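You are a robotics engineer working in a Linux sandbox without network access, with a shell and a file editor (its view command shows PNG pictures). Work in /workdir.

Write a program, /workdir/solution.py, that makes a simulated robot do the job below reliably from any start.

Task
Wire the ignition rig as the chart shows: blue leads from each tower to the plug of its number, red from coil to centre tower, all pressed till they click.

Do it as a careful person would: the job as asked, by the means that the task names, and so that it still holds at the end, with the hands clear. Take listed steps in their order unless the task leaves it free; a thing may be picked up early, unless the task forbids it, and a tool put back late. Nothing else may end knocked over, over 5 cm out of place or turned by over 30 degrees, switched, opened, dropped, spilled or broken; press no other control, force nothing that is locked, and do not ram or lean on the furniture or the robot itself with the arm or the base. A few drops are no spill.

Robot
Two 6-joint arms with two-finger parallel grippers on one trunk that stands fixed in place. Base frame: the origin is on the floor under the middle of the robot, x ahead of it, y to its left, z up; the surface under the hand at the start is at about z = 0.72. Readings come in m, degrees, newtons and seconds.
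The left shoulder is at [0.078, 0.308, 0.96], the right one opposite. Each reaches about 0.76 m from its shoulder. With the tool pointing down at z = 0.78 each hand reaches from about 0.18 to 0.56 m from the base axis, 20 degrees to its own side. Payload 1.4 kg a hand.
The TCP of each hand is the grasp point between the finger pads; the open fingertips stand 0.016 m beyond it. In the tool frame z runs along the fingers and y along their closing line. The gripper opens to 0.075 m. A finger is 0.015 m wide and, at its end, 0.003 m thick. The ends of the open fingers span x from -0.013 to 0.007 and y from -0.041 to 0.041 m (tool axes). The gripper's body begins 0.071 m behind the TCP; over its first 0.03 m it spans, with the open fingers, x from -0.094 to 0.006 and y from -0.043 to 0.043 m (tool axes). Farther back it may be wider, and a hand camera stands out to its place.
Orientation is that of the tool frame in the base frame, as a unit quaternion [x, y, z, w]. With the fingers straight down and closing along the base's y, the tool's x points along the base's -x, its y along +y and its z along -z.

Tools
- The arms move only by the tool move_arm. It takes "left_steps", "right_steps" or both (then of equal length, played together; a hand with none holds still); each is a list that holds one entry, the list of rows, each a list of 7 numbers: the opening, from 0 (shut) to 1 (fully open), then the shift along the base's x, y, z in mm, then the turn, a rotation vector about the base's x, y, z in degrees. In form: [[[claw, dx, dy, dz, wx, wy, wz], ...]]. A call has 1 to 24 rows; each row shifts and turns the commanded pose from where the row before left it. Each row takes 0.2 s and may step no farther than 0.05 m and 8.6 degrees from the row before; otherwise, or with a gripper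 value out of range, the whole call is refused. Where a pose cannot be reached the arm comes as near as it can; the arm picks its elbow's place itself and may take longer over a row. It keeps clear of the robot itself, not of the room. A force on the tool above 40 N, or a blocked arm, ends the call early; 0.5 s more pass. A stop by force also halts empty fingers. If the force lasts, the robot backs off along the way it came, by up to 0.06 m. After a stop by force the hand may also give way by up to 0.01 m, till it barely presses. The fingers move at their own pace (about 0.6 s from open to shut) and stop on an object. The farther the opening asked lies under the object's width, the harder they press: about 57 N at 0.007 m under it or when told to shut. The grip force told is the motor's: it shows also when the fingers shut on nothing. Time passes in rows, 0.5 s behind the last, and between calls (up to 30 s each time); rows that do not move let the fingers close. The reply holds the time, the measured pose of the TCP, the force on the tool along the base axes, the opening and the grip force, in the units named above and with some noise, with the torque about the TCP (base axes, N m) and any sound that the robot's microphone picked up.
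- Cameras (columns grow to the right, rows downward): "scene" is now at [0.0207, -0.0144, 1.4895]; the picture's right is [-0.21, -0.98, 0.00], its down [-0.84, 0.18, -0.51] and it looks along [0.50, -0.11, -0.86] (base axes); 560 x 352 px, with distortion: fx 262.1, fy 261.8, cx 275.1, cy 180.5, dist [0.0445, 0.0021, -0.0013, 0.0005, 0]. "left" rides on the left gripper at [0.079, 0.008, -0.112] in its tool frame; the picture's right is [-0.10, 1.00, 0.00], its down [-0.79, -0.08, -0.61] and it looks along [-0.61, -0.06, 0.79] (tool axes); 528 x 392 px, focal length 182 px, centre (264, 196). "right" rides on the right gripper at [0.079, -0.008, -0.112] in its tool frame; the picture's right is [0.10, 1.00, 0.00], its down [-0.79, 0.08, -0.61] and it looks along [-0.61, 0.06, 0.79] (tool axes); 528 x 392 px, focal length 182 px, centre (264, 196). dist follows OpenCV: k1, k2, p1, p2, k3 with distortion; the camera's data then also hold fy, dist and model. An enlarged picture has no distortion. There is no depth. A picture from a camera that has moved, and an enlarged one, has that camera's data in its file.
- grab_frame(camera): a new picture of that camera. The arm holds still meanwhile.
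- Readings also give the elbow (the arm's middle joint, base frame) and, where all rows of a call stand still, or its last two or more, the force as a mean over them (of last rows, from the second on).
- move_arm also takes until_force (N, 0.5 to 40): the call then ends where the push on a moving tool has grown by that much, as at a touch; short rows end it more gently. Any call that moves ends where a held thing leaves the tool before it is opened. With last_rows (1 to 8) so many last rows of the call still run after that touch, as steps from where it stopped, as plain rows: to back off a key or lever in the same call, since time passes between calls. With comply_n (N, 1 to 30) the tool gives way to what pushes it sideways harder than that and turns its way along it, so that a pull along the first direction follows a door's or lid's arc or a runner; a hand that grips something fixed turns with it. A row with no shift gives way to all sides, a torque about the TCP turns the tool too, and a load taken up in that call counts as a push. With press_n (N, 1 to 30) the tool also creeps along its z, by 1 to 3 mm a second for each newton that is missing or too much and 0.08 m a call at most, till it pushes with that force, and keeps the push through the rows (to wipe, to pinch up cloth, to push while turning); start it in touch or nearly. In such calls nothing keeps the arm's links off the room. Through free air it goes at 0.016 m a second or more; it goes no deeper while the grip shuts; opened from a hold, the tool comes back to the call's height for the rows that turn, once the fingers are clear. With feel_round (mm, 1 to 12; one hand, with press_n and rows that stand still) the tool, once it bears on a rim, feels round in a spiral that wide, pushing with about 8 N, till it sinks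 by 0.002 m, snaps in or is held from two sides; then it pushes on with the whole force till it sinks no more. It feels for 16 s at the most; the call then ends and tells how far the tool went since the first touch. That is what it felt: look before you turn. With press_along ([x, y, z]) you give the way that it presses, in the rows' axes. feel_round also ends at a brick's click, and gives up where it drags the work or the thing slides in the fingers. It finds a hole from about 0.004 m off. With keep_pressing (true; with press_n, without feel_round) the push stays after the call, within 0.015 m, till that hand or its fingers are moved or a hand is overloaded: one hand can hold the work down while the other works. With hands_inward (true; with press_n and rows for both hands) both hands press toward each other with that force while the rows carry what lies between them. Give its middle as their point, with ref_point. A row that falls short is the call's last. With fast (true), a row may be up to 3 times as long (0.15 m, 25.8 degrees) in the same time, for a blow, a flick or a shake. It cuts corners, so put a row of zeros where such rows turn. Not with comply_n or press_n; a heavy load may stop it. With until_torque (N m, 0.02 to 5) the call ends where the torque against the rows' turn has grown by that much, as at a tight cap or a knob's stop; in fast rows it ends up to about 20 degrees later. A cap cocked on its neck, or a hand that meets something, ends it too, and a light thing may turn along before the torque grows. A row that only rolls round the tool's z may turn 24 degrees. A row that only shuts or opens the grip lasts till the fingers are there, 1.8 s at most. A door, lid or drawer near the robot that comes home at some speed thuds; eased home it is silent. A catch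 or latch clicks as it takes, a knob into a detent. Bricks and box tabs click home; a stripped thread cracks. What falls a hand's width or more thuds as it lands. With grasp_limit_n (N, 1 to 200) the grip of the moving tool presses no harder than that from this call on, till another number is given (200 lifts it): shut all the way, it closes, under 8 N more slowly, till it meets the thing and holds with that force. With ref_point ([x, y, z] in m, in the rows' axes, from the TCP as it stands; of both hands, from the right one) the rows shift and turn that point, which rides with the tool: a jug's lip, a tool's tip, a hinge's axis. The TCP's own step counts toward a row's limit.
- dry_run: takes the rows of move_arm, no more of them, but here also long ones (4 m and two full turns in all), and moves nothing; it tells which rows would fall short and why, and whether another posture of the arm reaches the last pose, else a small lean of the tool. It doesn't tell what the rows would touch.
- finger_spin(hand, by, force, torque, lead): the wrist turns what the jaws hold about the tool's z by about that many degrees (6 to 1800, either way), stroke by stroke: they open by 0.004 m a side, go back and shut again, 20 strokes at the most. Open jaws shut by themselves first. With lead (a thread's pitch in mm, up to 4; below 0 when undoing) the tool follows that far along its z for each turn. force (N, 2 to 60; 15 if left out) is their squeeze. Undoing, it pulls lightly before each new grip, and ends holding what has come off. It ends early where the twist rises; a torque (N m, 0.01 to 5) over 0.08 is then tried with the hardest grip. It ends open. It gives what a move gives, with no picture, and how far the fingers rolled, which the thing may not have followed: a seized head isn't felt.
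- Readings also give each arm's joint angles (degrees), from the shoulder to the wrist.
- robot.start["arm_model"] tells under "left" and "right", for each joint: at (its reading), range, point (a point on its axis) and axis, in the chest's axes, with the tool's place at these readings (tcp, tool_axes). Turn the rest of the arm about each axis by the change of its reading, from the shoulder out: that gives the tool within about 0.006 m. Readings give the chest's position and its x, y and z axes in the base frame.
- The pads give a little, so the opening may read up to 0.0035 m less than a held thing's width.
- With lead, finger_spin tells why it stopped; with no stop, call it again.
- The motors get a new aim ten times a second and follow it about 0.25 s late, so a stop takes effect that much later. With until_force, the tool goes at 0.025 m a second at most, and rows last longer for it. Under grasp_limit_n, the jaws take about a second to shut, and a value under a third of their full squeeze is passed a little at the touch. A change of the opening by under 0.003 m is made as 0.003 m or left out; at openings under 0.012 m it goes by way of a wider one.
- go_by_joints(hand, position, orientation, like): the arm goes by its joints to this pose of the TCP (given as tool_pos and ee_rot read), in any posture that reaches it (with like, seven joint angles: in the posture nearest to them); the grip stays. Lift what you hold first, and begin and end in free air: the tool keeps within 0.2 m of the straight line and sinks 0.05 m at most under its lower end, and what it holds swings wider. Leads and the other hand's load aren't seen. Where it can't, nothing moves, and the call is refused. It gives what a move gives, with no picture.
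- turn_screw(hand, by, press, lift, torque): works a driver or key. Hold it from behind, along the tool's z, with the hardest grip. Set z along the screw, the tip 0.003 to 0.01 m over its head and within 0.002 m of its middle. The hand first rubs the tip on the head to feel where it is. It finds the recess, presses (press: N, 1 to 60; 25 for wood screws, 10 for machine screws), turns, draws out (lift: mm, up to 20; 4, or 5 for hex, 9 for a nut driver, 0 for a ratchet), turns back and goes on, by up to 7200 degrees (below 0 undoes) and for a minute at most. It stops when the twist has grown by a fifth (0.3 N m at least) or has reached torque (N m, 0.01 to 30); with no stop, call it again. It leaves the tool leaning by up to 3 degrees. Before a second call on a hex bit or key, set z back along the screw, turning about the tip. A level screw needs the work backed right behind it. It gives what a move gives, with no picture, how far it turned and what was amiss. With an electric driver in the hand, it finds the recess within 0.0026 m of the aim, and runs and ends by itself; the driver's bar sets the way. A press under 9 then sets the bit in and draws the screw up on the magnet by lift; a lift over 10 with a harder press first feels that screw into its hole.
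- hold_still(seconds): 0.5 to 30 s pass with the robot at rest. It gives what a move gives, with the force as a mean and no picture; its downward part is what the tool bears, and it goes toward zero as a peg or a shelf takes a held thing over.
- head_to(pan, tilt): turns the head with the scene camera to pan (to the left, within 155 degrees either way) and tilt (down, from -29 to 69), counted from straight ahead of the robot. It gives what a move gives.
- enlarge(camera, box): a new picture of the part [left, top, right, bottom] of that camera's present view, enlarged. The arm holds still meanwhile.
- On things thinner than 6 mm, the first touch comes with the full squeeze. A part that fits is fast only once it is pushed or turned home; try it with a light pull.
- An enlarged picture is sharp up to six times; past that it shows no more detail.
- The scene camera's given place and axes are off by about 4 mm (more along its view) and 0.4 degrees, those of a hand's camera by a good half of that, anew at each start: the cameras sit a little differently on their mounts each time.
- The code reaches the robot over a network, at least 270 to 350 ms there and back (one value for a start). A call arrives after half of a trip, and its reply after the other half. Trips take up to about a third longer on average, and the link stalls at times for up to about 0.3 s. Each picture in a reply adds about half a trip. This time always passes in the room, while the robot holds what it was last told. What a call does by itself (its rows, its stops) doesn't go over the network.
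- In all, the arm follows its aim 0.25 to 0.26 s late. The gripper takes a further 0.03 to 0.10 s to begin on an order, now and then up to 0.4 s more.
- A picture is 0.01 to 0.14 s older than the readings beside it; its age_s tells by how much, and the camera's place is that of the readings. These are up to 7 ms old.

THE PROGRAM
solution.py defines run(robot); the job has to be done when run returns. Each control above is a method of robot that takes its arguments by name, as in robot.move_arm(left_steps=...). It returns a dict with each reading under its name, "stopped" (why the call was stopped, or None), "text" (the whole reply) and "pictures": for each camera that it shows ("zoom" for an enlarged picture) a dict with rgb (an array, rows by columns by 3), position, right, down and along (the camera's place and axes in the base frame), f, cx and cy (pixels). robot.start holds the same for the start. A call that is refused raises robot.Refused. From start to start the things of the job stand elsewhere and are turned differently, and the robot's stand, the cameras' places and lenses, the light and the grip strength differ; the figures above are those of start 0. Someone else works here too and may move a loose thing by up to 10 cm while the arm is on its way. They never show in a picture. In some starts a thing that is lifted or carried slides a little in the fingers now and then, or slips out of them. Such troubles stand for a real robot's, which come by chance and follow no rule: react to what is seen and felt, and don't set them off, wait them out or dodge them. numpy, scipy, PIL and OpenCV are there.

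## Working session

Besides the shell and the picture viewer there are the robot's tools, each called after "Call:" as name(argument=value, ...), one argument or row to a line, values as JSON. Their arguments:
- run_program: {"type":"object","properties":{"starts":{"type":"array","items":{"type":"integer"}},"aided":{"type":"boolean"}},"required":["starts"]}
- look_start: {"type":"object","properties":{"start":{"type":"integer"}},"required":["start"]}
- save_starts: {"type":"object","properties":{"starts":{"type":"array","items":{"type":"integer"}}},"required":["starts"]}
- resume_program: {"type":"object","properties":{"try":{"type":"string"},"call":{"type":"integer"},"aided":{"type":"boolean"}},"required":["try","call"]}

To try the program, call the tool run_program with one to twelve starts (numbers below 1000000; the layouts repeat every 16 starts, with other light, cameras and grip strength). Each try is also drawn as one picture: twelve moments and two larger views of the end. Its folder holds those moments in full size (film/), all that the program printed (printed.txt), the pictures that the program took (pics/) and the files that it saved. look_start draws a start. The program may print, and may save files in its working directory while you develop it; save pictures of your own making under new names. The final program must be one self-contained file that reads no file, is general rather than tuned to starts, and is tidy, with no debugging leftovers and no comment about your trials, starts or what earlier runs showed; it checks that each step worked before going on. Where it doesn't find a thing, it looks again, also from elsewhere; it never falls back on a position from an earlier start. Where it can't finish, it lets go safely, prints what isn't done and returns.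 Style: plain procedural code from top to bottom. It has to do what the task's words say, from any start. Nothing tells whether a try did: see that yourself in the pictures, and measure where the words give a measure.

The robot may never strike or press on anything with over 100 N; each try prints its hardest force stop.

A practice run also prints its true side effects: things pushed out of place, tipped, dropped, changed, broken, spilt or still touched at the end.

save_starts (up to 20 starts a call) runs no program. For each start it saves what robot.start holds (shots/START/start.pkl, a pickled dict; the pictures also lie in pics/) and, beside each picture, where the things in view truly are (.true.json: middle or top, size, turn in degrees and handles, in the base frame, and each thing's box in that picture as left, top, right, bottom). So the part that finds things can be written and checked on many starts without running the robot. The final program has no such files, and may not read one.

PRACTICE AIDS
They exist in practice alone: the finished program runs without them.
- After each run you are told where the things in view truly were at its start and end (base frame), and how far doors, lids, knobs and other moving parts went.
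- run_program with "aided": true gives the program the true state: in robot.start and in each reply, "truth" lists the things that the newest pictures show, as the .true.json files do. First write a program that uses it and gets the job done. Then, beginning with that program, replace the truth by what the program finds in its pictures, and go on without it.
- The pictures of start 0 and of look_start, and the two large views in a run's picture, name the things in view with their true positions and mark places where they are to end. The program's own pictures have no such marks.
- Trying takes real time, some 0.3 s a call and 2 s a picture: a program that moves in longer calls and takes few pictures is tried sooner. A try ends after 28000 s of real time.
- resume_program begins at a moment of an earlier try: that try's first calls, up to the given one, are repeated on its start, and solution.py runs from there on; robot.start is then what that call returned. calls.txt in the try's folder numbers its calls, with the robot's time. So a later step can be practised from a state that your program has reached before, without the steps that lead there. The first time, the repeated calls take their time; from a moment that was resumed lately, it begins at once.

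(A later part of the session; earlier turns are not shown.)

```bash
cd /workdir && cat src/p5_trace.py src/p6_pick.py
```

```text
# ---------------------------------------------------------------- seeing cables

CABLE_RADIUS = 0.003
CABLE_LENGTH = 0.3
STEP = 0.006
BENDS = np.array([(0.0, 0.0)] + [(bend, 2 * np.pi * k / count) for bend, count in ((0.11, 6), (0.24, 9), (0.42, 11), (0.65, 12), (0.9, 14))
                                 for k in range(count)])


def find_chart():
    """Place the chart by the line along which its pale board meets the bench."""
    xs, ys = np.arange(0.17, 0.42, 0.002), np.arange(-0.32, 0.32, 0.004)
    ground = carry(rig_pose(), np.stack(np.broadcast_arrays(xs, ys[:, None], TABLE_Z), -1).reshape(-1, 3))
    view = look("scene", ground[::40], 0.01)
    r, g, b = np.moveaxis(sample(view.rgb.astype(np.float32), project(view, ground)).reshape(len(ys), -1, 3) + 1, -1, 0)
    warmth = r / b / np.median((r / b)[:, :25])
    pale = ((warmth > 1.15) & (warmth < 1.7) & (g > np.median(g[:, :25]))).astype(float)
    edge = ndimage.correlate1d(pale, np.r_[[-1.0] * 5, [0.5] * 10] / 5, 1, origin=-2)
    feet = np.c_[xs[edge.argmax(1)], ys][edge.max(1) > 0.75]
    best = feet[:0]
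    for yaw in np.arange(-0.4, 0.4, 0.01):
        ahead = feet @ [np.cos(yaw), np.sin(yaw)]
        for level in ahead[::6]:
            on_line = feet[np.abs(ahead - level) < 0.004]
            if len(on_line) > len(best):
                best = on_line
    if len(best) >= 35:
        slope, x = np.polyfit(best[:, 1], best[:, 0], 1)
        y = (best[0, 1] + best[-1, 1]) / 2
        S.chart = (x + slope * y, y, -np.arctan(slope), max(0.22, 0.44 - (best[-1, 1] - y)))


def ridge(view, colour):
    """Distance in pixels to the edge of the cable's colour, positive inside it; and where things may hide it."""
    mask = (colours(view)[colour] > 0.5).astype(np.uint8)
    within = cv2.distanceTransform(mask, cv2.DIST_L2, 5)
    distance = cv2.GaussianBlur(np.clip(within - cv2.distanceTransform(1 - mask, cv2.DIST_L2, 5), -60, 60), (0, 0), 0.6)
    widest = view.scale * (0.011 if colour == "blue" else 0.007)
    blob = cv2.distanceTransform((within < widest).astype(np.uint8), cv2.DIST_L2, 5) < widest + 2
    hidden = (colours(view)["dark"] > 1.3) | (colours(view)["red" if colour == "blue" else "blue"] > 0.5)
    return np.dstack([distance, blob | (hidden & (mask == 0))]).astype(np.float32)


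def cable_score(views, ridges, points):
    """How well the pictures agree that the points lie on the middle of a cable (at most 1)."""
    total = 0.0
    for view, image in zip(views, ridges):
        got = sample(image, project(view, points), np.nan)
        value = np.clip(got[..., 0] * depth(view, points) / view.f / CABLE_RADIUS + 0.15, -1.3, 1)
        total = total + np.nan_to_num(value * (1 - got[..., 1]) - 0.1 * got[..., 1], nan=-0.1)
    return total / len(views)


def crest_pixels(image, most):
    """Pixels on the middle of the cables in a picture."""
    distance = image[..., 0] * (1 - image[..., 1])
    pixels = np.argwhere((distance > 0.8) & (distance >= cv2.dilate(distance, np.ones((3, 3))) - 0.2))[:, ::-1]
    return pixels[::len(pixels) // most + 1]


def align_views(views):
    """Shift each picture's camera a little, so that all agree on the cables that the first one shows."""
    heights = TABLE_Z + CABLE_RADIUS + np.arange(0, 0.04, 0.0015)
    ridges = [np.maximum(ridge(view, "blue"), ridge(view, "red")) * np.float32([1, 0]) for view in views]
    points = np.stack([at_height(views[0], crest_pixels(ridges[0], 250), z) for z in heights], 1)
    if len(points) < 20:
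        return
    grid = np.array([(x, y, 0) for x in range(-7, 8) for y in range(-7, 8) if x * x + y * y < 55]) * 0.0013
    scores = [cable_score([view], [image], points - grid[:, None, None]).clip(-0.3) for view, image in zip(views[1:], ridges[1:])]
    chosen = np.zeros((len(scores),) + points.shape[:2])
    raised = 0.25 * np.minimum((heights - heights[0]) / 0.006, 1)
    shifts = {}
    for _ in range(3):
        for k in np.argsort([view.slack for view in views[1:]]):
            fit = (scores[k] + chosen.sum(0) - chosen[k] - raised).max(2).mean(1)
            shifts[k] = (fit - 0.012 * (norm(grid) / views[k + 1].slack) ** 2).argmax()
            chosen[k] = scores[k][shifts[k]]
    for k, index in shifts.items():
        views[k + 1].T = shifted(views[k + 1].T, grid[index])


def follow(views, ridges, start, directions):
    """Follow a cable from a point by a beam search. Gives the points of its middle line."""
    paths = np.tile(start, (len(directions), 1, 1))
    fan = heading(BENDS[:, 1]) * np.sin(BENDS[:, :1]) + np.cos(BENDS[:, :1]) * UP
    aloft = bench_distance(start[None])[0] > 0.04  # there no other cables mislead, so sharp hooks are believed
    bending = 1.3 * BENDS[:, 0] ** 2 / (1 + 2.0 * aloft * BENDS[:, 0] ** 2)
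    gains, best, line = np.zeros(len(paths)), 0.0, paths[0]
    for step in range(int(CABLE_LENGTH / STEP) + 1):
        ways = fan @ np.swapaxes(frame(directions, np.roll(directions, 1, 1) * [1, -2, 3] + 0.01, start)[:, :3, :3], 1, 2)
        ahead = paths[:, -1:] + STEP * ways
        gain = gains[:, None] + cable_score(views, ridges, ahead) - 0.25 - bending - 150 * np.maximum(TABLE_Z + 0.001 - ahead[..., 2], 0)
        order = np.argsort(-gain, None)[:900]
        ahead, ways, gain, parents = ahead.reshape(-1, 3)[order], ways.reshape(-1, 3)[order], gain.ravel()[order], order // len(BENDS)
        if step > 2:
            gain = gain - 250 * np.maximum(0.009 - norm(paths[parents, :-2] - ahead[:, None]).min(1), 0)
        order = np.argsort(-gain)
        cells = np.floor(ahead[order] / 0.0016) @ [1, 1e3, 1e6] + np.floor(ways[order] / 0.35) @ [1e9, 1e10, 1e11]
        kept = order[np.sort(np.unique(cells, return_index=True)[1])[:130]]
        paths, directions, gains = np.concatenate([paths[parents[kept]], ahead[kept, None]], 1), ways[kept], gain[kept]
        if gains[0] > best:
            best, line = gains[0], paths[0]
        if gains[0] < best - 2.0:
            break
    return line.copy()


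def explain(views, ridges, line, radius=CABLE_RADIUS + 0.001):
    """Mark a traced cable in the pictures as something that may hide other cables."""
    for view, image in zip(views, ridges):
        known = np.zeros(image.shape[:2], np.uint8)
        for point in denser(line):
            if depth(view, point) > 0.03:
                centre = tuple(int(16 * u) for u in project(view, point).clip(-999, 999))
                cv2.circle(known, centre, int(16 * radius * view.f / depth(view, point)), 1, -1, shift=4)
        image[..., 1] = np.maximum(image[..., 1], known * (image[..., 0] > -1))


def trace_cables(views, colour, region):
    """The middle lines of the cables of one colour in a region."""
    ridges = [ridge(view, colour) for view in views]
    points = np.vstack([view.T[:3, 3] + rays(view, crest_pixels(image, 300))[:, None] * np.arange(0.12, 1.1, 0.002)[:, None]
                        for view, image in zip(views[:3], ridges)])
    if not len(points):
        return []
    possible = region(points)
    score = np.full(possible.shape, -1.0)
    score[possible] = cable_score(views, ridges, points[possible])
    seeds = points[np.arange(len(points)), score.argmax(1)][score.max(1) > 0.4]
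    seeds = seeds[bench_distance(seeds) > np.where(seeds[:, 2] > 0.75, 0.001, -0.003)]
    lines = []
    for _ in range(30):
        score = cable_score(views, ridges, seeds)
        if not len(seeds) or score.max() < 0.4:
            break
        support = np.exp(-(norm(seeds[:, None] - seeds) / 0.03) ** 2) @ (score > 0.4)
        seed = seeds[(score * np.minimum(support, 12)).argmax()]
        line = follow(views, ridges, seed, spread_directions(30))
        for _ in range(2):
            if len(line) > 4:
                line = follow(views, ridges, line[-1], unit(line[-3:-2] - line[-1]))
        seeds = seeds[norm(seeds - seed) > 0.008]
        if len(line) >= 6 and np.median(bench_distance(line)) > -0.002:
            line[1:-1] = (line[:-2] + 2 * line[1:-1] + line[2:]) / 4
            lines.append(line)
            explain(views, ridges, line)
    return lines


def trace_from_boot(views, ridges, B):
    """The cable that leaves a boot's tail."""
    return follow(views, ridges, carry(B, TAIL_END), SIGHTS[SIGHTS @ B[:3, 0] < -0.8])


def find_boots(views, colour, region):
    """The boots in a region, each with the cable that leaves it. The pictures are shifted to agree on them."""
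    turns = (frame(spread_directions(130), np.array([0.3, 0.5, 0.8]), np.zeros(3))[:, None, :3, :3]
             @ turn(2, np.radians(np.arange(0, 360, 20)))).reshape(-1, 3, 3)
    ridges = [ridge(view, colour) for view in views]

    def fitted(start):
        B, shares, shifts = fit_boot(views, colour, start, np.array([0.003] * 3 + [0.2, 0.2, 0.3]))
        moved = [SimpleNamespace(**{**vars(view), "T": shifted(view.T, -shift)}) for view, shift in zip(views, shifts)]
        share = np.sort(shares)[-3:].mean()
        line = trace_from_boot(moved, ridges, B) if share > 0.35 else []
        return SimpleNamespace(pose=B, line=line, share=share, shifts=shifts * (shares > 0.4)[:, None],
                               merit=share + 0.15 * min(len(line) / 10, 1))

    boots = []
    for pin in find_pins(views, colour, region)[:8]:
        if any(norm(carry(boot.pose, PIN_MIDDLE) - pin) < 0.015 for boot in boots):
            continue
        fits = [fitted(start) for start in likely_boots(views, colour, pose(turns, pin - turns @ PIN_MIDDLE), 2)]
        boot = max(fits, key=lambda fit: fit.merit)
        if boot.share > 0.33 and boot.merit < 0.85:
            fits += [fitted(boot.pose @ pose(turn(2, roll), np.zeros(3))) for roll in np.radians([60, 120, 180, 240, 300])]
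            boot = max(fits, key=lambda fit: fit.merit)
        say('   boot %.2f %d' % (boot.share, len(boot.line)))
        if boot.share > 0.45 and len(boot.line) > 5 and all(norm(boot.pose[:3, 3] - other.pose[:3, 3]) > 0.012 for other in boots):
            boots.append(boot)
            for view, shift in zip(views, boot.shifts):
                view.T = shifted(view.T, -shift / len(boots))
    return boots


def on_bench(points):
    return (points[..., 2] > TABLE_Z) & (points[..., 2] < 0.95)


def denser(line):
    at = np.arange(0, len(line) - 0.9, 0.25)
    return np.stack([np.interp(at, np.arange(len(line)), c) for c in line.T], -1)


def survey(hand, centre, half):
    """Pictures of a patch of the bench from the scene camera and from several places of a hand's camera."""
    corners = centre + np.array([[x, y, z] for x in (-1, 1) for y in (-1, 1) for z in (0, 1)]) * np.r_[half, 0.04]
    views = [look("scene", corners, 0.01)]
    register(views[0], 0.01, 6)
    options = viewing_poses(hand, centre, 0.27, 0.36)
    eyes = unit((forward(hand, options) @ mount(hand))[:, :3, 3] - centre)
    visited = [unit(views[0].T[:3, 3] - centre)]
    for _ in range(7):
        if len(views) == 5 or not len(options):
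            break
        novelty = np.min([norm(eyes - eye) for eye in visited], 0).clip(max=0.6)
        k = (novelty + 0.6 * eyes[:, 2] - 0.1 * norm(options - joints(hand))).argmax()
        visited.append(eyes[k])
        if travel({hand: options[k]}):
            views.append(look(hand, corners, 0.0))
            register(views[-1], 0.035, 5)
    align_views(views)
    return views


# ---------------------------------------------------------------- picking a lead up by its cable

PICK_OPENING = 0.018
FINGERTIPS = np.array([[x, y * (PICK_OPENING / 2 + 0.001), 0.016] for x in (-0.007, 0.005) for y in (-1, 1)])


def backed(T, distance):
    """The tool's pose drawn back along its fingers."""
    return shifted(T, -np.asarray(distance)[..., None] * T[..., :3, 2])


def holds_cable(hand):
    return 0.0025 < opening(hand) < 0.0075


def pinch_poses(line):
    """Ways to pinch a cable, as tool poses, their places on the line and their costs."""
    k, sign, tilt, lean = (a.ravel() for a in np.meshgrid(
        np.arange(2, len(line) - 2), (1, -1), np.radians([-20, 0, 15, 30, 42]), np.radians([-36, -18, 0, 18, 36])))
    along = unit(line[k + 2] - line[k - 2])
    T = frame(-UP, sign[:, None] * along, line[k]) @ pose(turn(0, lean) @ turn(1, -tilt), np.zeros(3))
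    T = T @ pose(np.eye(3), [0.001, 0, -0.007])
    sunk = np.maximum(-0.0035 - bench_distance(carry(T, FINGERTIPS)).min(-1), 0) / -T[:, 2, 2]
    from_end = STEP * np.minimum(k, len(line) - 1 - k)
    cost = 0.6 * tilt ** 2 + 2.2 * lean ** 2 + 3 * along[:, 2] ** 2 + 60 * sunk + 200 * np.maximum(0.11 - from_end, 0) ** 2
    good = (sunk < 0.0085) & (np.abs(along[:, 2]) < 0.75)
    return backed(T, sunk)[good], k[good], cost[good]


def best_pinch(line, others, hands):
    """The cheapest way to pinch a cable without meeting the others: its cost, the hand and the pose."""
    T, k, cost = pinch_poses(line)
    ends = np.vstack([[l[e] + 0.02 * unit(l[e] - l[n]) for e, n in ((0, 2), (-1, -3))] for l in [line] + others])
    cost = cost + 60 * np.maximum(0.04 - norm(line[k, None] - ends).min(1), 0)
    points = np.vstack([line] + others)
    local = carry(inverse(T), points)
    near = box_distance(np.abs(local[..., 0] + 0.002) - 0.008, np.abs(local[..., 1]) - PICK_OPENING / 2 - 0.003, local[..., 2] - 0.016)
    near[:, :len(line)][np.abs(np.arange(len(line)) - k[:, None]) < 8] = 1
    cost = cost + 250 * np.maximum(0.012 - near.min(1), 0)
    cost = cost + 1.5 * sum(norm(line[k] - place) < 0.025 for place in S.missed)
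    best = (np.inf, None, None)
    for hand in hands:
        q, above = joints_for(hand, T), joints_for(hand, backed(T, 0.055))
        room = np.minimum(np.minimum(joint_room(hand, q), joint_room(hand, above)), q[:, 2] - 0.4)
        index = np.flatnonzero(room > 0.05)
        total = cost[index] + 2 * np.maximum(0.25 - room[index], 0)
        index, total = index[np.argsort(total)[:400]], np.sort(total)[:400]
        if len(index):
            gaps = room_gaps(hand, q[index], PICK_OPENING)
            body, fingers = gaps[:, 2 * len(FINGER_BALLS):].min(1), gaps[:, :2 * len(FINGER_BALLS)].min(1)
            total = total + 60 * np.maximum(0.025 - body, 0) + 99 * ((body < 0.008) | (fingers < -0.006))
            total = total + 40 * np.maximum(0.015 - strand_gap(hand, q[index], PICK_OPENING), 0)
            if total.min() < best[0]:
                best = (total.min(), hand, T[index[total.argmin()]])
    return best


def times_covered(line, others):
    """How many other cables lie across this one."""
    count = 0
    for other in others:
        apart = denser(other)[:, None] - line
        crossing = norm(apart[..., :2]) < 0.005
        count += crossing.any() and apart[crossing][:, 2].max() > 0.003
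    return count


def is_plugged(line):
    tails = [carry(B, TAIL_END) for B in S.plugged.values()]
    if any(norm(line - tail).min() < 0.015 for tail in tails):
        return True
    return len(S.strands) > 0 and np.mean(cKDTree(S.strands).query(line)[0] < 0.006) > 0.5


def lift_by_cable(hand, T, lines, colour):
    """Pinch the cable at the tool's pose T, after a close look at where it lies now, and lift it."""
    S.claw[hand] = PICK_OPENING
    if not travel({hand: joints_for(hand, backed(T, 0.055))}):
        return False
    glide({hand: backed(T, 0.035)})
    settle(hand, backed(T, 0.035), tolerance=0.002)
    points = np.vstack(lines)
    points = points[norm(points - T[:3, 3]) < 0.04]
    view = look(hand, points, 0.02)
    steps = np.arange(-0.01, 0.0101, 0.001)
    shifts = (steps[:, None, None] * T[:3, 1] + steps[::2, None] * T[:3, 0]).reshape(-1, 3)
    score = cable_score([view], [ridge(view, colour)], points + shifts[:, None]).clip(-0.2).mean(1)
    k = (score - 2000 * dot(shifts, shifts)).argmax()
    if score[k] < 0.3:
        return False
    T = shifted(T, shifts[k] * [1, 1, 0])
    settle(hand, backed(T, 0.02), tolerance=0.0015)
    glide({hand: T}, 0.04)
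    set_grip(hand, 0.0)
    if holds_cable(hand):
        glide({hand: shifted(T, 0.03 * UP)}, 0.04)
    if holds_cable(hand):
        return True
    S.missed.append(T[:3, 3])
    set_grip(hand, PICK_OPENING)
    glide({hand: backed(T, 0.055)})
    return False


def pick_from(centre, half, colour):
    """Pick the lead that is easiest to get from a patch of the bench. Gives the hand that holds it, or None."""
    looker = min(SIDE, key=lambda hand: norm(centre[:2] - [0.06, 0.3 * SIDE[hand]]))
    views = survey(looker, centre, half)
    found = {kind: trace_cables(views, kind, on_bench) for kind in ("blue", "red")}
    options = []
    for line in found[colour]:
        if len(line) > (10 if colour == "blue" else 22) and not is_plugged(line):
            others = [other for other in found["blue"] + found["red"] if other is not line]
            cost, hand, T = best_pinch(line, others, SIDE)
            options.append((cost + 1.5 * times_covered(line, others) + 8 * max(0.27 - STEP * len(line), 0), len(options), hand, T))
    keep('pick', views, found, options)
    say('options', [round(o[0], 1) for o in options])
    if not options or min(options)[0] > 50:
        return None
    _, _, hand, T = min(options)
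    rest(OTHER[hand])
    return hand if lift_by_cable(hand, T, found[colour], colour) else None
```

```bash
cd /workdir && cat src/p7_plan.py src/p9_wire.py src/dev_tail.py src/e12.py src/e13.py lib.py lg.sh mk.sh
```

```text
# ---------------------------------------------------------------- planning how the boots go in
# A grip is the tool's pose in the frame of the boot whose tail it holds.

GRIP_POINT = np.array([-0.0165, 0.0, -0.0045])
RELEASE_OPENING = 0.02
STIFFNESS = np.array([300.0, 300.0, 300.0, 11.0, 10.0, 9.0])  # of the joints, N m per radian
HEADINGS = np.radians(np.arange(-180, 180, 10))
LEANS, TILTS = (a.ravel() for a in np.meshgrid(np.radians(np.arange(-60, 61, 10)), np.radians([-20, -10, 0, 10, 20, 30])))
GRIPS = pose(turn(0, LEANS) @ turn(1, -TILTS), GRIP_POINT) @ pose(np.eye(3), [0.001, 0.0, -0.006])


def seated(name, angle):
    """Pose of a boot that is home in a socket, with its tail heading that way."""
    return frame(-UP, -heading(np.asarray(angle, float)), socket_place(name) + BARREL_BASE * UP)


def yielding(hand, q, point):
    """How far the joints must be aimed beyond q for each newton that a point of the tool is to push down with."""
    T = forward(hand, q[..., None, :] + 1e-4 * np.eye(7, 6))
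    height = dot(T[..., 2, :3], point[..., None, :]) + T[..., 2, 3]
    return (height[..., 6:] - height[..., :6]) / 1e-4 / STIFFNESS


def seating_costs(hand, name, grips):
    """For each grip and heading of the tail, how awkward it is for the hand to press a boot into a socket."""
    boots = seated(name, HEADINGS)
    T = boots @ grips[:, None]
    q = joints_for(hand, T)
    pressing = q + 25 * yielding(hand, q, carry(inverse(grips), PIN_TIP)[:, None])
    room = np.minimum(joint_room(hand, q), joint_room(hand, joints_for(hand, shifted(T, 0.04 * UP))))
    room = np.minimum(np.minimum(room, joint_room(hand, pressing) + 0.05), np.nan_to_num(q[..., 2]) - 0.38)
    tail_gap = bench_distance(carry(boots, TAIL_END - np.outer([0, 0.012, 0.025], [1, 0, 0]))).min(1)
    good = (room > 0.06) & (tail_gap > 0.006)
    cost = np.full(room.shape, 99.0)
    if good.any():
        gaps = room_gaps(hand, q[good], RELEASE_OPENING)
        body, fingers = gaps[:, 2 * len(FINGER_BALLS):].min(1), gaps[:, :2 * len(FINGER_BALLS)].min(1)
        strut = unit(carry(T[good], -TCP_FROM_WRIST - [0, 0, 0.04]) - socket_place(name))
        cost[good] = (12 * np.maximum(0.3 - room[good], 0) ** 2 + 2.5 * (1 - strut[:, 2])
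                      + 100 * np.maximum(0.025 - body, 0) + 250 * np.maximum(0.004 - fingers, 0)
                      + 99 * ((body < 0.006) | (fingers < -0.002))
                      + 25 * np.maximum(0.008 - strand_gap(hand, q[good], RELEASE_OPENING), 0))
    return cost + 100 * np.maximum(0.014 - tail_gap, 0)


def loop_shapes(names):
    """For each pair of tail headings, the curve that a lead's cable would roughly take, seen from above."""
    ways = heading(HEADINGS)[:, :2]
    a, b = (socket_place(name)[:2] - TAIL_END[0] * ways for name in names)
    t = np.linspace(0, 1, 25)[:, None]
    chord = (1 - t) ** 2 * (1 + 2 * t) * a[:, None, None] + t ** 2 * (3 - 2 * t) * b[:, None]
    bulge = t * (1 - t) ** 2 * ways[:, None, None] + t ** 2 * (1 - t) * ways[:, None]
    size = np.full(chord.shape[:2] + (1, 1), 0.3)
    for _ in range(8):
        length = norm(np.diff(chord + size * bulge, axis=2)).sum(2)
        size = np.clip(size + 1.5 * (0.87 * CABLE_LENGTH - length)[..., None, None], 0.05, 1.2)
    return chord + size * bulge


def loop_costs(names):
    """For each pair of tail headings, how sharply the cable bends and how near it comes to free sockets."""
    curves = loop_shapes(names)
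    steps = np.diff(curves, axis=2)
    bends = np.arccos(np.clip(dot(unit(steps[:, :, 1:]), unit(steps[:, :, :-1])), -1, 1))
    cost = 0.004 * np.minimum(bends ** 2 / np.maximum(norm(steps[:, :, 1:]), 0.008), 150).sum(2)
    for name in SOCKETS:
        if name not in S.plugged:
            part = {names[0]: slice(8, None), names[1]: slice(-8)}.get(name, slice(None))
            nearest = norm(curves[:, :, part] - socket_place(name)[:2]).min(2)
            cost = cost + (0.8 if name in ("coil", "centre tower") else 2.0) * np.exp(-(nearest / 0.028) ** 2)
    return cost


def make_plan(names, colour):
    """Costs of all the ways to put in one lead, for both ways to share its sockets out between the hands."""
    plan = SimpleNamespace(names=names, colour=colour, shares=[dict(zip(SIDE, pair)) for pair in (names, names[::-1])])
    leftward = socket_place(names[1])[1] - socket_place(names[0])[1]
    loop = loop_costs(names)
    plan.loop = np.array([loop + 10 * max(leftward, 0), loop.T + 10 * max(-leftward, 0)])
    plan.seating = {hand: np.array([seating_costs(hand, share[hand], GRIPS) for share in plan.shares]) for hand in SIDE}
    plan.failed = {name: np.zeros(len(HEADINGS)) for name in names}
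    return plan


def off_heading(angle):
    """How far each of the headings is from an angle."""
    return np.abs((HEADINGS - angle + np.pi) % (2 * np.pi) - np.pi)


def tail_heading(B):
    return np.arctan2(-B[1, 0], -B[0, 0])


def hand_costs(plan, hand):
    """For each share and heading of the tail, the cost of a hand's part: with its grip, or else with the best one."""
    costs = []
    for share, seating in zip(plan.shares, plan.seating[hand]):
        name = share[hand]
        if name in S.plugged:
            costs.append(99.0 * ((off_heading(tail_heading(S.plugged[name])) > 0.1) | (hand in S.held)))
        else:
            costs.append(plan.failed[name] + (seating_costs(hand, name, inverse(S.held[hand])[None]) if hand in S.held else seating).min(0))
    return np.array(costs)


def heading_costs(plan):
    """Cost for each share and each pair of tail headings (left, right)."""
    return plan.loop + hand_costs(plan, "left")[:, :, None] + hand_costs(plan, "right")[:, None]


def grip_costs(plan, hand):
    """Cost of the best way to go on after each of the grips that a free hand may take."""
    others = heading_costs(plan).min(2 if hand == "left" else 1) - plan.seating[hand].min(1)
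    cost = (plan.seating[hand] + others[:, None]).min((0, 2)).reshape(len(set(TILTS)), -1)
    return (0.5 * cost + 0.5 * ndimage.uniform_filter(np.minimum(cost, cost.min() + 5), 3, mode="nearest")).ravel() + TILTS ** 2


# ---------------------------------------------------------------- the job

JOBS = [(("tower %d" % n, "plug %d" % n), "blue") for n in (1, 2, 5, 6, 3, 4)] + [(("coil", "centre tower"), "red")]
TRIES = 30
PATCH = np.array([0.2, 0.15])


def colour_at(name):
    return "red" if name in ("coil", "centre tower") else "blue"


def patch_to_search(colour, searched):
    """The middle of the patch where the scene camera sees the most loose cable and the least has been searched."""
    rest(*SIDE)
    view = look("scene", carry(rig_pose(), [[x, y, TABLE_Z] for x in (-0.2, 0.35) for y in (-0.4, 0.45)]), 0.0)
    image = ridge(view, colour)
    for line in S.plugged_lines:
        explain([view], [image], line, 0.008)
    seen = at_height(view, crest_pixels(image, 2000), TABLE_Z + 0.01)
    seen = to_rig(seen[bench_distance(seen) > -0.02])[:, :2]
    centres = np.array([(x, y) for x in np.arange(-0.04, 0.2, 0.03) for y in np.arange(-0.26, 0.29, 0.03)])
    amount = np.exp(-(((seen - centres[:, None]) / (0.8 * PATCH)) ** 4).sum(-1)).sum(1) + 30 * np.abs(centres[:, 1])
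    for place in searched:
        amount = amount * (1 - 0.5 * np.exp(-(norm(centres - to_rig(place)[:2]) / 0.15) ** 2))
    return carry(rig_pose(), np.r_[centres[amount.argmax()], TABLE_Z + 0.005])


def fetch(colour):
    """Pick a loose lead up by its cable. Gives the hand that holds it, or None."""
    searched = []
    for _ in range(8):
        searched.append(patch_to_search(colour, searched))
        hand = pick_from(searched[-1], PATCH, colour)
        say('pick', to_rig(searched[-1]), hand)
        if hand:
            return hand
    return None


def inspect():
    """Trace the plugged cables from their boots. Gives the sockets from which no cable is seen to leave."""
    hand = max(SIDE, key=lambda hand: SIDE[hand] * rig_pose()[1, 3])
    rest(OTHER[hand])
    views = survey(hand, carry(rig_pose(), [0.02, 0.0, 0.79]), [0.2, 0.2])
    ridges = {colour: [ridge(view, colour) for view in views] for colour in ("blue", "red")}
    S.plugged_lines, bare = [], []
    for name, B in S.plugged.items():
        options = seated(name, tail_heading(B) + np.radians(np.arange(-30, 31, 5)))
        stubs = carry(options, TAIL_END - np.outer([0.002, 0.005, 0.008], [1, 0, 0]))
        B = S.plugged[name] = options[cable_score(views, ridges[colour_at(name)], stubs).mean(1).argmax()]
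        S.plugged_lines.append(trace_from_boot(views, ridges[colour_at(name)], B))
        if len(S.plugged_lines[-1]) < 5:
            bare.append(name)
    S.strands = np.vstack([np.zeros((0, 3))] + S.plugged_lines)
    keep('rig', views)
    say('inspect', [6 * len(l) - 6 for l in S.plugged_lines], bare)
    return bare


def wire(names, colour):
    """Put in one lead, starting afresh from whatever state a mishap leaves. Gives whether it is in."""
    plan = make_plan(names, colour)
    for _ in range(TRIES):
        for hand in [hand for hand in S.held if not holds_boot(hand)]:
            say('lost', hand, opening(hand))
            let_go(hand, TAKE_OPENING)
        home = [name for name in names if name in S.plugged]
        checkpoint(names=names)
        if len(home) == 2:
            return True
        if len(home) + len(S.held) == 2:
            seat_boot(plan)
        elif home:
            unplug(home[0], colour)
        else:
            holder = next(iter(S.held), None) or fetch(colour)
            if holder is None:
                break
            if tool(holder)[2, 3] < 1.05:
                rest(OTHER[holder])
                hoist(holder)
                present(holder, -S.held[holder][:3, 0] if holder in S.held else np.zeros(3))
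            trouble = take_boot(holder, plan)
            say('take', trouble)
            if trouble == "lost":
                let_go(holder, TAKE_OPENING)
            elif trouble:
                lay_down(holder)
    return False


def set_up(robot):
    begin(robot)
    rest(*SIDE)
    if not find_rig():
        return False
    find_chart()
    choose_rests()
    calibrated = []
    for hand in SIDE:
        calibrated.append(calibrate_arm(hand) or calibrate_arm(hand))
        rest(hand)
    say('set up', calibrated, S.calibration[:4], np.round(S.chart, 3))
    return all(calibrated)

# ================= development only
import pickle, os, time, sys, glob
np.set_printoptions(precision=4, suppress=True, linewidth=200)
_call = call
DEV = SimpleNamespace(n=0, log=[], t0=time.process_time())
def call(name, **arguments):
    r = _call(name, **arguments); DEV.n += 1
    DEV.log.append((DEV.n, name, arguments, {a: b for a, b in r.items() if a != 'pictures'}))
    if r.get('stopped'): say('STOP', r['stopped'].split('hand)')[-1][:70])
    known = ('left', 'right', 'time_s', 'chest', 'head', 'stopped', 'text', 'pictures', 'truth')
    extra = {a: b for a, b in r.items() if not a.startswith(known + ('stops so',)) and 'times' not in a and a != 'taken'}
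    if extra: say(str(extra)[:200])
    if r.get('stopped') and 'blocked' in r['stopped']: keep('blocked')
    return r
def say(*a):
    import re
    t = re.sub(r'np\.\w+\(([^)]*)\)', r'\1', ' '.join(str(x) for x in a)).replace("'", '')
    print('[%d %.0fs cpu%.0f]' % (DEV.n, S.last['time_s'], time.process_time() - DEV.t0), t, flush=True, file=open('log.txt', 'a'))
def checkpoint(tag='', **more):
    d = {k: v for k, v in vars(S).items() if k != 'robot'}; d['last'] = {a: b for a, b in S.last.items() if a != 'pictures'}
    pickle.dump((d, more), open('ck_%04d%s.pkl' % (DEV.n, tag), 'wb')); say('checkpoint', tag)
def restore(robot, path):
    d, more = pickle.load(open(glob.glob('/workdir/runs/' + path + '*.pkl')[0], 'rb')); vars(S).update(d); S.robot = robot
    DEV.n = int(path.split('ck_')[1][:4])
    return more
def savelog(): pickle.dump(DEV.log, open('log.pkl', 'wb'))
def auto(robot):
    for f in sorted(glob.glob('/workdir/runs/*/ck_*.pkl'), reverse=True):
        d, more = pickle.load(open(f, 'rb'))
        if abs(d['last']['time_s'] - robot.start['time_s']) < 3 and all(np.allclose(d['last'][h + '_tool_pos'], robot.start[h + '_tool_pos'], atol=6e-4) for h in SIDE):
            vars(S).update(d); S.robot = robot; DEV.n = int(f.split('ck_')[1][:4]); print('restored', f)
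            return more
    raise RuntimeError('no checkpoint')
def keep(tag, *things):
    def strip(x):
        if isinstance(x, (list, tuple)): return type(x)(strip(y) for y in x)
        if isinstance(x, SimpleNamespace): return SimpleNamespace(**{k: v for k, v in vars(x).items() if k != 'colours'})
        return x
    st = {k: v for k, v in vars(S).items() if k not in ('robot', 'scene', 'hand_view')}; st['last'] = {a: b for a, b in S.last.items() if a != 'pictures'}
    pickle.dump((strip(things), st), open('keep_%04d_%s.pkl' % (DEV.n, tag), 'wb'))
def F(h): return np.array(S.last.get(h + '_mean force', S.last[h + '_force']))
def run(robot):
    if robot.start['time_s'] > 1: auto(robot)
    else: set_up(robot)
    k = int(S.calibration[5] * 1e7) % 7
    for names, colour in JOBS[k:k + 1]:
        say('JOB', names)
        ok = wire(names, colour)
        print(names, ok, int(S.last['time_s']))
        inspect()
    rest(*SIDE)
TRIES = 9
def run(robot):
    more = auto(robot)
    hand = 'left'; name = 'plug 4'
    T = over_socket(hand, name, np.radians(30), 0.02)
    travel({hand: joints_for(hand, shifted(T, 0.01 * UP))}, 0.1, carrying)
    glide({hand: T}, 0.05)
    rec = []
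    def step(d, rows=1):
        A = read_pose(hand)
        B = shifted(A, np.array(d) / 1000)
        play({hand: [B] * rows})
        v = look(hand, socket_place(name), 0.015)
        rec.append((d, rows, A, read_pose(hand), dark_holes(v), v.T, v.f, v.centre))
    for _ in range(3): step([0, 0, 0])
    for e in np.eye(3):
        for s in (1, 1, 1, 1, -1, -1, -1, -1): step(s * e)
    for e in np.eye(3):
        for s in (3, 3, -3, -3): step(s * e, 3)
    for e in np.eye(3):
        for s in (0.4, 0.4, 0.4, -0.4, -0.4, -0.4): step(s * e, 2)
    keep('rec', rec)
import pickle,glob,json,sys,time,os
for _f in sorted(glob.glob('/workdir/src/p[1-9]_*.py')): exec(compile(open(_f).read(),_f,'exec'))
np.set_printoptions(precision=4,suppress=True,linewidth=200)
def state(path):
    d,more=pickle.load(open(glob.glob('/workdir/runs/'+path+'*.pkl')[0],'rb')); vars(S).update(d); return more
def pic(f,cam):
    f=glob.glob('/workdir/runs/'+f+'*.png')[0]
    c=json.load(open(f[:-4]+'.json')); c['rgb']=cv2.imread(f)[...,::-1].copy(); return make_view(cam,c)
def draw_boot(view,T,k=2,half=0.04,size=400,im=None):
    pts,nr,sh=boot_outline(unit(T[:3,3]-view.T[:3,3])@T[:3,:3])
    c=project(view,T[:3,3]); k=size/(2*half*view.f/depth(view,T[:3,3]))
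    M=np.array([[k,0,size/2-k*c[0]],[0,k,size/2-k*c[1]]])
    im=cv2.warpAffine(view.rgb,M,(size,size),flags=cv2.INTER_CUBIC)
    im=(255*(im/255.)**0.7).astype(np.uint8)
    for p,cl in zip(project(view,carry(T,pts[sh])),OUTLINE_COLOUR[sh]):
        u=M@np.r_[p,1]; cv2.circle(im,(int(u[0]*8),int(u[1]*8)),9,[(0,255,0),(255,0,255),(255,255,0)][cl],-1,cv2.LINE_AA,3)
    return im
def sheet(ims,cols,out='/workdir/v/a.png',labels=None):
    h=max(i.shape[0] for i in ims); w=max(i.shape[1] for i in ims); rows=-(-len(ims)//cols)
    M=np.zeros((rows*h,cols*w,3),np.uint8)
    for n,i in enumerate(ims):
        i=i.copy()
        if labels: cv2.putText(i,str(labels[n]),(3,14),0,0.45,(255,255,0),1,cv2.LINE_AA)
        M[n//cols*h:n//cols*h+i.shape[0],n%cols*w:n%cols*w+i.shape[1]]=i
    cv2.imwrite(out,M[...,::-1])
PAL=[(255,255,0),(0,255,0),(255,0,255),(0,255,255),(255,128,0),(255,255,255),(128,255,128),(255,128,128),(0,0,0)]
def draw_lines(view,lines):
    im=view.rgb.copy()
    for n,l in enumerate(lines):
        u=project(view,l); cv2.polylines(im,[(u*8).astype(np.int32)],False,PAL[n%9],1,cv2.LINE_AA,3)
        for e in (0,-1): cv2.circle(im,tuple(u[e].astype(int)),3,PAL[n%9],1)
        cv2.putText(im,'%d'%(len(l)*6-6),tuple(u[len(u)//2].astype(int)+3),0,0.4,PAL[n%9],1,cv2.LINE_AA)
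    return im
def kept(f):
    things,st=pickle.load(open(f,'rb')); vars(S).update(st); return things
def keep(*a): pass
def say(*a): print(*a)
#!/bin/bash
D='   boot |checkpoint|   follow|   grip|heard|first touch'
grep -v -E "${3:-$D}" /workdir/runs/$1_start$2/log.txt | sed -E 's/ cpu[0-9]*\]/]/; s/ +/ /g; s/np.float64\(([^)]*)\)/\1/g; s/stopped in row [0-9]+ \([a-z]+ hand\)//; s/; the commanded pose.*//' | tr -d "'" | cut -c1-130
#!/bin/bash
cd /workdir; cat "$@" > solution.py
```

```bash
cd /workdir && cat src/p8_air.py
```

```text
# ---------------------------------------------------------------- taking the boots of a hanging lead

TAKE_OPENING = 0.04
STAND_OFF = 0.07
HANG = CABLE_LENGTH + 0.02


def hang_line(holder, q):
    """Top and bottom of the space in which a lead may hang from a hand."""
    top = forward(holder, q)[..., :3, 3]
    return top, top - HANG * UP


def hanging(holder):
    """The gaps that a lead hanging from a hand needs on a way."""
    def gaps(q):
        top, bottom = hang_line(holder, q[holder])
        return (np.minimum(bench_distance(bottom), trunk_distance(bottom)) - 0.04,
                sight_gap(top, bottom, *arm_balls(OTHER[holder], q[OTHER[holder]], FULL_OPENING)) - 0.09)
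    return gaps


def off_table(points):
    """How much nearer to the table's edges or the chart the points are than a falling lead should be."""
    x, y, _ = np.moveaxis(to_rig(points), -1, 0)
    return np.maximum(np.abs(x - 0.04) - 0.07, 0) + np.maximum(np.abs(y - 0.05) - 0.23, 0)


def hoist(hand):
    """Draw a pinched lead up, as straight as the arm allows, until it hangs free."""
    now, place = joints(hand), tool(hand)[:3, 3]
    q = now + S.random.normal(0, 0.4, (300, 6)) * [0, 0, 0, 1, 0.5, 0.5]
    tops = np.r_[place[:2], 1.08] + S.random.normal(0, 0.03, (300, 3)) * [1, 1, 0]
    q = reach_for(hand, q - [0, 0.4, 0.1, 0, 0, 0], tops)
    tops = forward(hand, q)[:, :3, 3]
    cost = (8 * norm(tops - np.r_[place[:2], 1.08]) + 4 * off_table(tops) + 0.3 * norm(q - now)
            + 20 * np.maximum(0.15 - np.minimum(joint_room(hand, q), q[:, 2] - 0.35), 0)
            + 50 * np.maximum(0.04 - room_gaps(hand, q, 0.0).min(-1), 0))
    return travel({hand: q[cost.argmin()]}, 0.07, lambda q: ())


def holding_cost(hand, T, q):
    """How poor a place and posture are for holding a lead up."""
    return 10 * off_table(T[:, :3, 3]) + 15 * np.maximum(0.2 - np.minimum(joint_room(hand, q), np.nan_to_num(q[:, 2]) - 0.35), 0)


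def holding_poses(hand, count):
    """Random poses in which a hand holds a lead up between the arms and leaves room for the other hand."""
    s = SIDE[hand]
    yaw, pitch = s * S.random.uniform(-1.7, 0.2, count), S.random.uniform(0.0, 1.0, count)
    R = turn(2, yaw) @ turn(1, np.pi / 2 + pitch) @ turn(2, S.random.uniform(-2.0, 2.0, count))
    T = pose(R, [0.43, 0.03 * s, 1.25 if hand in S.held else 1.21] + S.random.normal(size=(count, 3)) * [0.05, 0.06, 0.03])
    q = joints_for(hand, T)
    cost = holding_cost(hand, T, q) + 12 * np.maximum((1.27 if hand in S.held else 1.2) - T[:, 2, 3], 0)
    if hand in S.held:  # a cable that leaves the tail upward may fall across the gripper
        cost = cost + 4 * np.maximum(-(T @ S.held[hand])[:, 2, 0] - 0.2, 0) + 2 * np.maximum(0.25 - pitch, 0)
    else:
        cost = cost + 3 * np.maximum(np.abs(R[:, 2, 0]) - 0.15, 0) + 0.5 * np.abs(yaw + 1.1 * s) + np.abs(pitch - 0.35)
    return T[cost < 3], q[cost < 3], cost[cost < 3]


def present(hand, lower_side=None):
    """Hold a lead up, with the given direction of the tool pointing down as far as it can, or else in any new way."""
    T, q, cost = holding_poses(hand, 6000)
    if lower_side is None:
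        cost = cost + 1.5 * np.cos(norm(rotvec(T[:, :3, :3] @ tool(hand)[:3, :3].T))) + 0.5 * S.random.normal(size=6) @ q.T
    else:
        cost = cost + 2 * T[:, 2, :3] @ lower_side + 0.5 * np.abs(q[:, 4] - np.pi / 2)
    return len(q) and travel({hand: q[cost.argmin()]}, 0.12, hanging(hand))


def views_of_lead(holder, middle):
    """Pictures of a hanging lead from the free hand's camera, at places far apart, and from the scene camera."""
    hand = OTHER[holder]
    S.claw[hand] = FULL_OPENING
    ends = middle + 0.13 * np.vstack([np.eye(3), -np.eye(3)])
    options = viewing_poses(hand, middle, 0.34, 0.44, (-0.3, 0.5), 14000)
    options = options[sight_gap(middle + 0.05 * UP, middle - 0.15 * UP, *arm_balls(hand, options, FULL_OPENING)) > 0.15]
    eyes = (forward(hand, options) @ mount(hand))[:, :3, 3]
    hidden = sight_gap(eyes, middle, *arm_balls(holder, joints(holder), 0.01)) < 0.03
    sides = unit(eyes - middle)
    visited, views = [unit(camera_now("scene")[:3, 3] - middle)], []
    for _ in range(6):
        if len(views) == 3 or not len(options):
            break
        novelty = np.min([norm(sides - side) for side in visited], 0).clip(max=0.8)
        k = (novelty - 0.1 * norm(options - joints(hand)) - 0.4 * hidden).argmax()
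        visited.append(sides[k])
        if travel({hand: options[k]}, extra=hanging(holder)):
            views.append(look(hand, ends, 0.04))
    return views[::-1] + [look("scene", ends, 0.04)]


def scan_lead(holder, colour):
    """Look at the hanging lead. Gives its free boots, points all over it, and whether other leads hang on it."""
    top = tool(holder)[:3, 3]
    held = tool(holder) @ S.held[holder] if holder in S.held else None
    views = views_of_lead(holder, top - 0.07 * UP if held is None else carry(held, [-0.06, 0, 0]) - 0.13 * UP)
    keep('air', views, holder, colour)
    if len(views) < 3:
        return [], top[None], False

    def around(points):
        return (norm(points[..., :2] - top[:2]) < 0.22) & (points[..., 2] < top[2] + 0.12) & (points[..., 2] > 0.9)

    def free(points):
        return around(points) & (True if held is None else norm(points - carry(held, PIN_MIDDLE)) > 0.025)

    boots = find_boots(views, colour, free)
    lines = [boot.line for boot in boots] + trace_cables(views, colour, around)
    other_colour = "red" if colour == "blue" else "blue"
    tangled = len(boots) > (2 if held is None else 1) or any(len(boot.line) > 16 for boot in find_boots(views, other_colour, free))
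    if held is not None:
        tangled |= any(norm(boot.line - carry(held, TAIL_END)).min() > CABLE_LENGTH - STEP * len(boot.line) + 0.05 for boot in boots)
    say('scan', [(round(b.share, 2), 6 * len(b.line) - 6) for b in boots], 'tangled' * int(tangled))
    pins = [carry(boot.pose, np.outer([-0.3, 0.3, 1], PIN_TIP)) for boot in boots]
    return [boot.pose for boot in boots], np.vstack([top] + lines + pins), tangled


def lead_gap(hand, q, points):
    """Gap between an arm with its fingers ready and points of a lead, for each of several cases."""
    centres, radii = arm_balls(hand, q, TAKE_OPENING)
    square = dot(centres, centres)[:, :, None] + dot(points, points)[:, None] - 2 * centres @ np.swapaxes(points, 1, 2)
    return (np.sqrt(np.maximum(square, 0)) - radii[:, None]).min((1, 2))


def hanging_twist(B):
    """The heading at which a cable would end up that leaves a boot's tail and bends straight down."""
    tail = -B[..., :3, 0]
    axis = np.cross(tail, -UP)
    pin = (rotation(unit(axis) * np.arccos(-tail[..., 2:].clip(-1, 1))) @ B[..., :3, 2:3])[..., 0]
    return np.arctan2(pin[..., 1], pin[..., 0])


def holder_moves(holder):
    """Ways to move the holding hand: joint angles, how the lead would move, the cost, and whether that is a guess."""
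    T, count = tool(holder), 2500
    yaws = S.random.uniform(-2.2, 2.2, count)
    places = [0.43, 0.0, 1.27 if holder in S.held else 1.22] + S.random.normal(size=(count, 3)) * [0.06, 0.09, 0.045]
    level = pose(turn(2, yaws) @ T[:3, :3], places)
    q = joints_for(holder, level)
    cost = holding_cost(holder, level, q) + 0.1 * np.abs(yaws)
    usable = np.flatnonzero(cost < 3)[:450]
    tilted, tilted_q, tilted_cost = (part[:250] for part in holding_poses(holder, count))
    moves = tilted @ inverse(T)
    if holder in S.held:
        twist = hanging_twist(tilted @ S.held[holder]) - hanging_twist(T @ S.held[holder])
        root = carry(S.held[holder], [-0.07, 0, 0])
        moves = pose(turn(2, twist), carry(tilted, root)) @ pose(np.eye(3), -carry(T, root))
    return (np.vstack([q[usable], tilted_q]), np.vstack([level[usable] @ inverse(T), moves]),
            np.r_[cost[usable], 0.5 * tilted_cost + 2.0 + 2 * (1 - moves[:, 2, 2])],
            np.arange(len(usable) + len(moves)) >= len(usable))


def choose_take(holder, boots, points, grip_cost):
    """The cheapest way for the free hand to get one of the boots, with a move of the holding hand."""
    hand = OTHER[holder]
    q, moves, move_cost, guessed = holder_moves(holder)
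    grips = np.flatnonzero(grip_cost < grip_cost.min() + 5)
    best = SimpleNamespace(cost=np.inf)
    for B in boots:
        takes = moves[:, None] @ B @ GRIPS[grips]
        near, far = joints_for(hand, takes), joints_for(hand, backed(takes, STAND_OFF))
        room = np.minimum(np.minimum(joint_room(hand, near), joint_room(hand, far) + 0.08), np.nan_to_num(near[..., 2]) - 0.4)
        behind = -carry(inverse(B @ GRIPS[grips]), points.mean(0))[:, 2]
        cost = (move_cost[:, None] + grip_cost[grips] - grip_cost.min() + 30 * np.maximum(0.3 - room, 0) ** 2 + 99 * (room < 0.1)
                + 25 * np.maximum((0.97 if holder in S.held else 1.11) - takes[..., 2, 3], 0) + 10 * off_table(takes[..., :3, 3])
                + 20 * np.maximum(behind - 0.02, 0) * (holder not in S.held))
        order = np.argsort(cost + S.random.uniform(0, 1.5, cost.shape), None)[:700]
        m, g = np.unravel_index(order[cost.ravel()[order] < 50], cost.shape)
        if not len(m):
            continue
        cost, others = cost[m, g], carry(moves[m], points[norm(points - carry(B, GRIP_POINT)) > 0.035])
        for postures in (near[m, g], far[m, g]):
            gap = np.minimum(arms_gap(hand, postures, TAKE_OPENING, q[m], 0.01), room_gaps(hand, postures, TAKE_OPENING).min(1))
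            cost = cost + 60 * np.maximum(0.04 - gap, 0) + 99 * (gap < 0.018) + 100 * np.maximum(0.018 - lead_gap(hand, postures, others), 0)
        k = cost.argmin()
        if cost[k] < best.cost:
            best = SimpleNamespace(cost=cost[k], boot=B, grip=GRIPS[grips[g[k]]], guessed=guessed[m[k]],
                                   goals={holder: q[m[k]], hand: far[m[k], g[k]]})
    return best


def follow_boot(hand, colour, B, doubt):
    """Look at a hanging boot that should be near the pose B until it is found at rest. Gives its pose or None."""
    still = False
    for _ in range(5):
        views = boot_views(hand, B, 0.012 + 2 * doubt)
        spread = np.r_[[doubt] * 3, [0.06 + 10 * doubt] * 3]
        tries = S.random.normal(size=(4000, 6)) * spread
        start = likely_boots(views, colour, B @ pose(rotation(tries[:, 3:]), tries[:, :3]), 1)[0] if doubt > 0.004 else B
        found, shares, _ = fit_boot(views, colour, start, np.minimum(spread, [0.003] * 3 + [0.15] * 3), 1.5 * spread)
        keep('hand', views, found); d = inverse(B) @ found
        say('   follow', shares.round(2), (d[:3, 3] * 1000).round(1), np.degrees(rotvec(d[:3, :3])).round())
        if shares.max() > 0.4 and shares[0] > 0.2:
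            moved = norm(carry(found, GRIP_POINT) - carry(B, GRIP_POINT))
            if moved < 0.002 or (still and moved < 0.004):
                return found
            B, doubt, still = found, np.clip(moved / 2, 0.003, 0.008), True
        else:
            doubt = min(1.5 * doubt, 0.015)
    return None


def holds_boot(hand):
    return 0.0072 < opening(hand) < 0.0135


def measure_grip(hand, colour, doubt):
    """Find anew how the boot sits in the fingers. Gives whether the pictures showed it there."""
    B = tool(hand) @ S.held[hand]
    views = boot_views(hand, B, 0.012)
    spread = doubt * np.array([1.0, 0.4, 1.0, 60, 60, 25])
    found, shares, _ = fit_boot(views, colour, B, spread, 1.5 * spread)
    keep('hand', views, found); d = inverse(B) @ found
    say('   grip', hand, shares.round(2), (d[:3, 3] * 1000).round(1), np.degrees(rotvec(d[:3, :3])).round())
    if shares[0] > 0.35:
        S.held[hand] = inverse(tool(hand)) @ found
    return shares[0] > 0.35


def let_go(hand, width, distance=0.05):
    """Open the fingers and draw them back."""
    S.held.pop(hand, None)
    set_grip(hand, width)
    T = tool(hand)
    for way in (backed(T, distance), shifted(backed(T, distance / 2), distance / 2 * UP), backed(T, distance / 2)):
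        if joint_room(hand, joints_for(hand, way)) > 0:
            return not glide({hand: way}, 0.08)
    return False


def close_in(hand, colour, B, grip, doubt):
    """Bring the fingers round a hanging boot's tail, looking again on the way, and shut them."""
    for distance in (0.03, 0.0):
        B = follow_boot(hand, colour, B, doubt)
        if B is None or glide({hand: backed(B @ grip, distance)}, 0.06):
            return False
        settle(hand, backed(B @ grip, distance), tolerance=0.002 if distance else 0.001)
        doubt = 0.003
    set_grip(hand, 0.0)
    S.held[hand] = inverse(tool(hand)) @ B
    say('closed', opening(hand))
    return holds_boot(hand) and measure_grip(hand, colour, 0.003)


def take_boot(holder, plan):
    """Get the free hand a boot of the lead that hangs from the holder. Gives what went wrong, or None."""
    hand = OTHER[holder]
    grip_cost = grip_costs(plan, hand)
    for attempt in range(8):
        if not (holds_boot(holder) if holder in S.held else holds_cable(holder)):
            return "lost"
        boots, points, tangled = scan_lead(holder, plan.colour)
        if tangled:
            return "tangled"
        take = choose_take(holder, boots, points, grip_cost)
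        say('take cost %.1f' % take.cost, *([take.guessed, np.degrees(rotvec(take.grip[:3, :3])).round()] if take.cost < 99 else []))
        if take.cost > 4.5 + attempt:
            present(holder)
            continue
        if take.guessed:
            travel({holder: take.goals[holder]}, 0.12, hanging(holder))
            continue
        B, carried = inverse(tool(holder)) @ take.boot, carry(inverse(tool(holder)), points)
        S.claw[hand] = TAKE_OPENING
        if not travel(take.goals, 0.12, lambda q: [lead_gap(hand, q[hand], carry(forward(holder, q[holder]), carried)) - 0.04]):
            continue
        wait(1.5)
        if close_in(hand, plan.colour, tool(holder) @ B, take.grip, 0.008):
            say('plan cost %.1f %.1f' % (heading_costs(plan).min(), grip_cost.min()))
            if heading_costs(plan).min() < grip_cost.min() + take.cost + 2.5 + attempt:
                if holder not in S.held:
                    rest_of_lead = carry(inverse(tool(hand)) @ tool(holder), carried.mean(0))
                    let_go(holder, TAKE_OPENING, STAND_OFF)
                    present(hand, unit(unit(rest_of_lead) - S.held[hand][:3, 0]))
                return None
        let_go(hand, TAKE_OPENING, STAND_OFF)
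    return "no grip"


def lay_down(hand):
    """Lay the hanging lead out on the table beside the rig, and let go of it."""
    rest(OTHER[hand])
    count, y = 4000, 0.245 if hand == "left" else -0.23
    way = S.random.choice([-1, 1])
    spots = [0.05 + 0.07 * way, y, TABLE_Z + 0.045] + S.random.normal(size=(count, 3)) * [0.03, 0.01, 0]
    T = frame(S.random.normal(0, 0.45, (count, 3)) - UP, S.random.normal(size=(count, 3)), carry(rig_pose(), spots))
    high = shifted(T, rig_pose()[:3, :3] @ [-0.13 * way, 0, 0.27])
    q, above = joints_for(hand, T), joints_for(hand, high)
    room = np.minimum(np.minimum(joint_room(hand, q), joint_room(hand, above)), np.nan_to_num(q[:, 2]) - 0.35)
    q, above = q[room > 0.05][:500], above[room > 0.05][:500]
    if len(q):
        gap = np.minimum(room_gaps(hand, q, TAKE_OPENING).min(1), strand_gap(hand, q, TAKE_OPENING))
        k = (0.3 * norm(above - joints(hand)) + 100 * np.maximum(0.025 - gap, 0)).argmin()
        travel({hand: above[k]}, 0.1, lambda q: ())
        travel({hand: q[k]}, 0.07, lambda q: ())
    let_go(hand, TAKE_OPENING, STAND_OFF)
    rest(hand)
```

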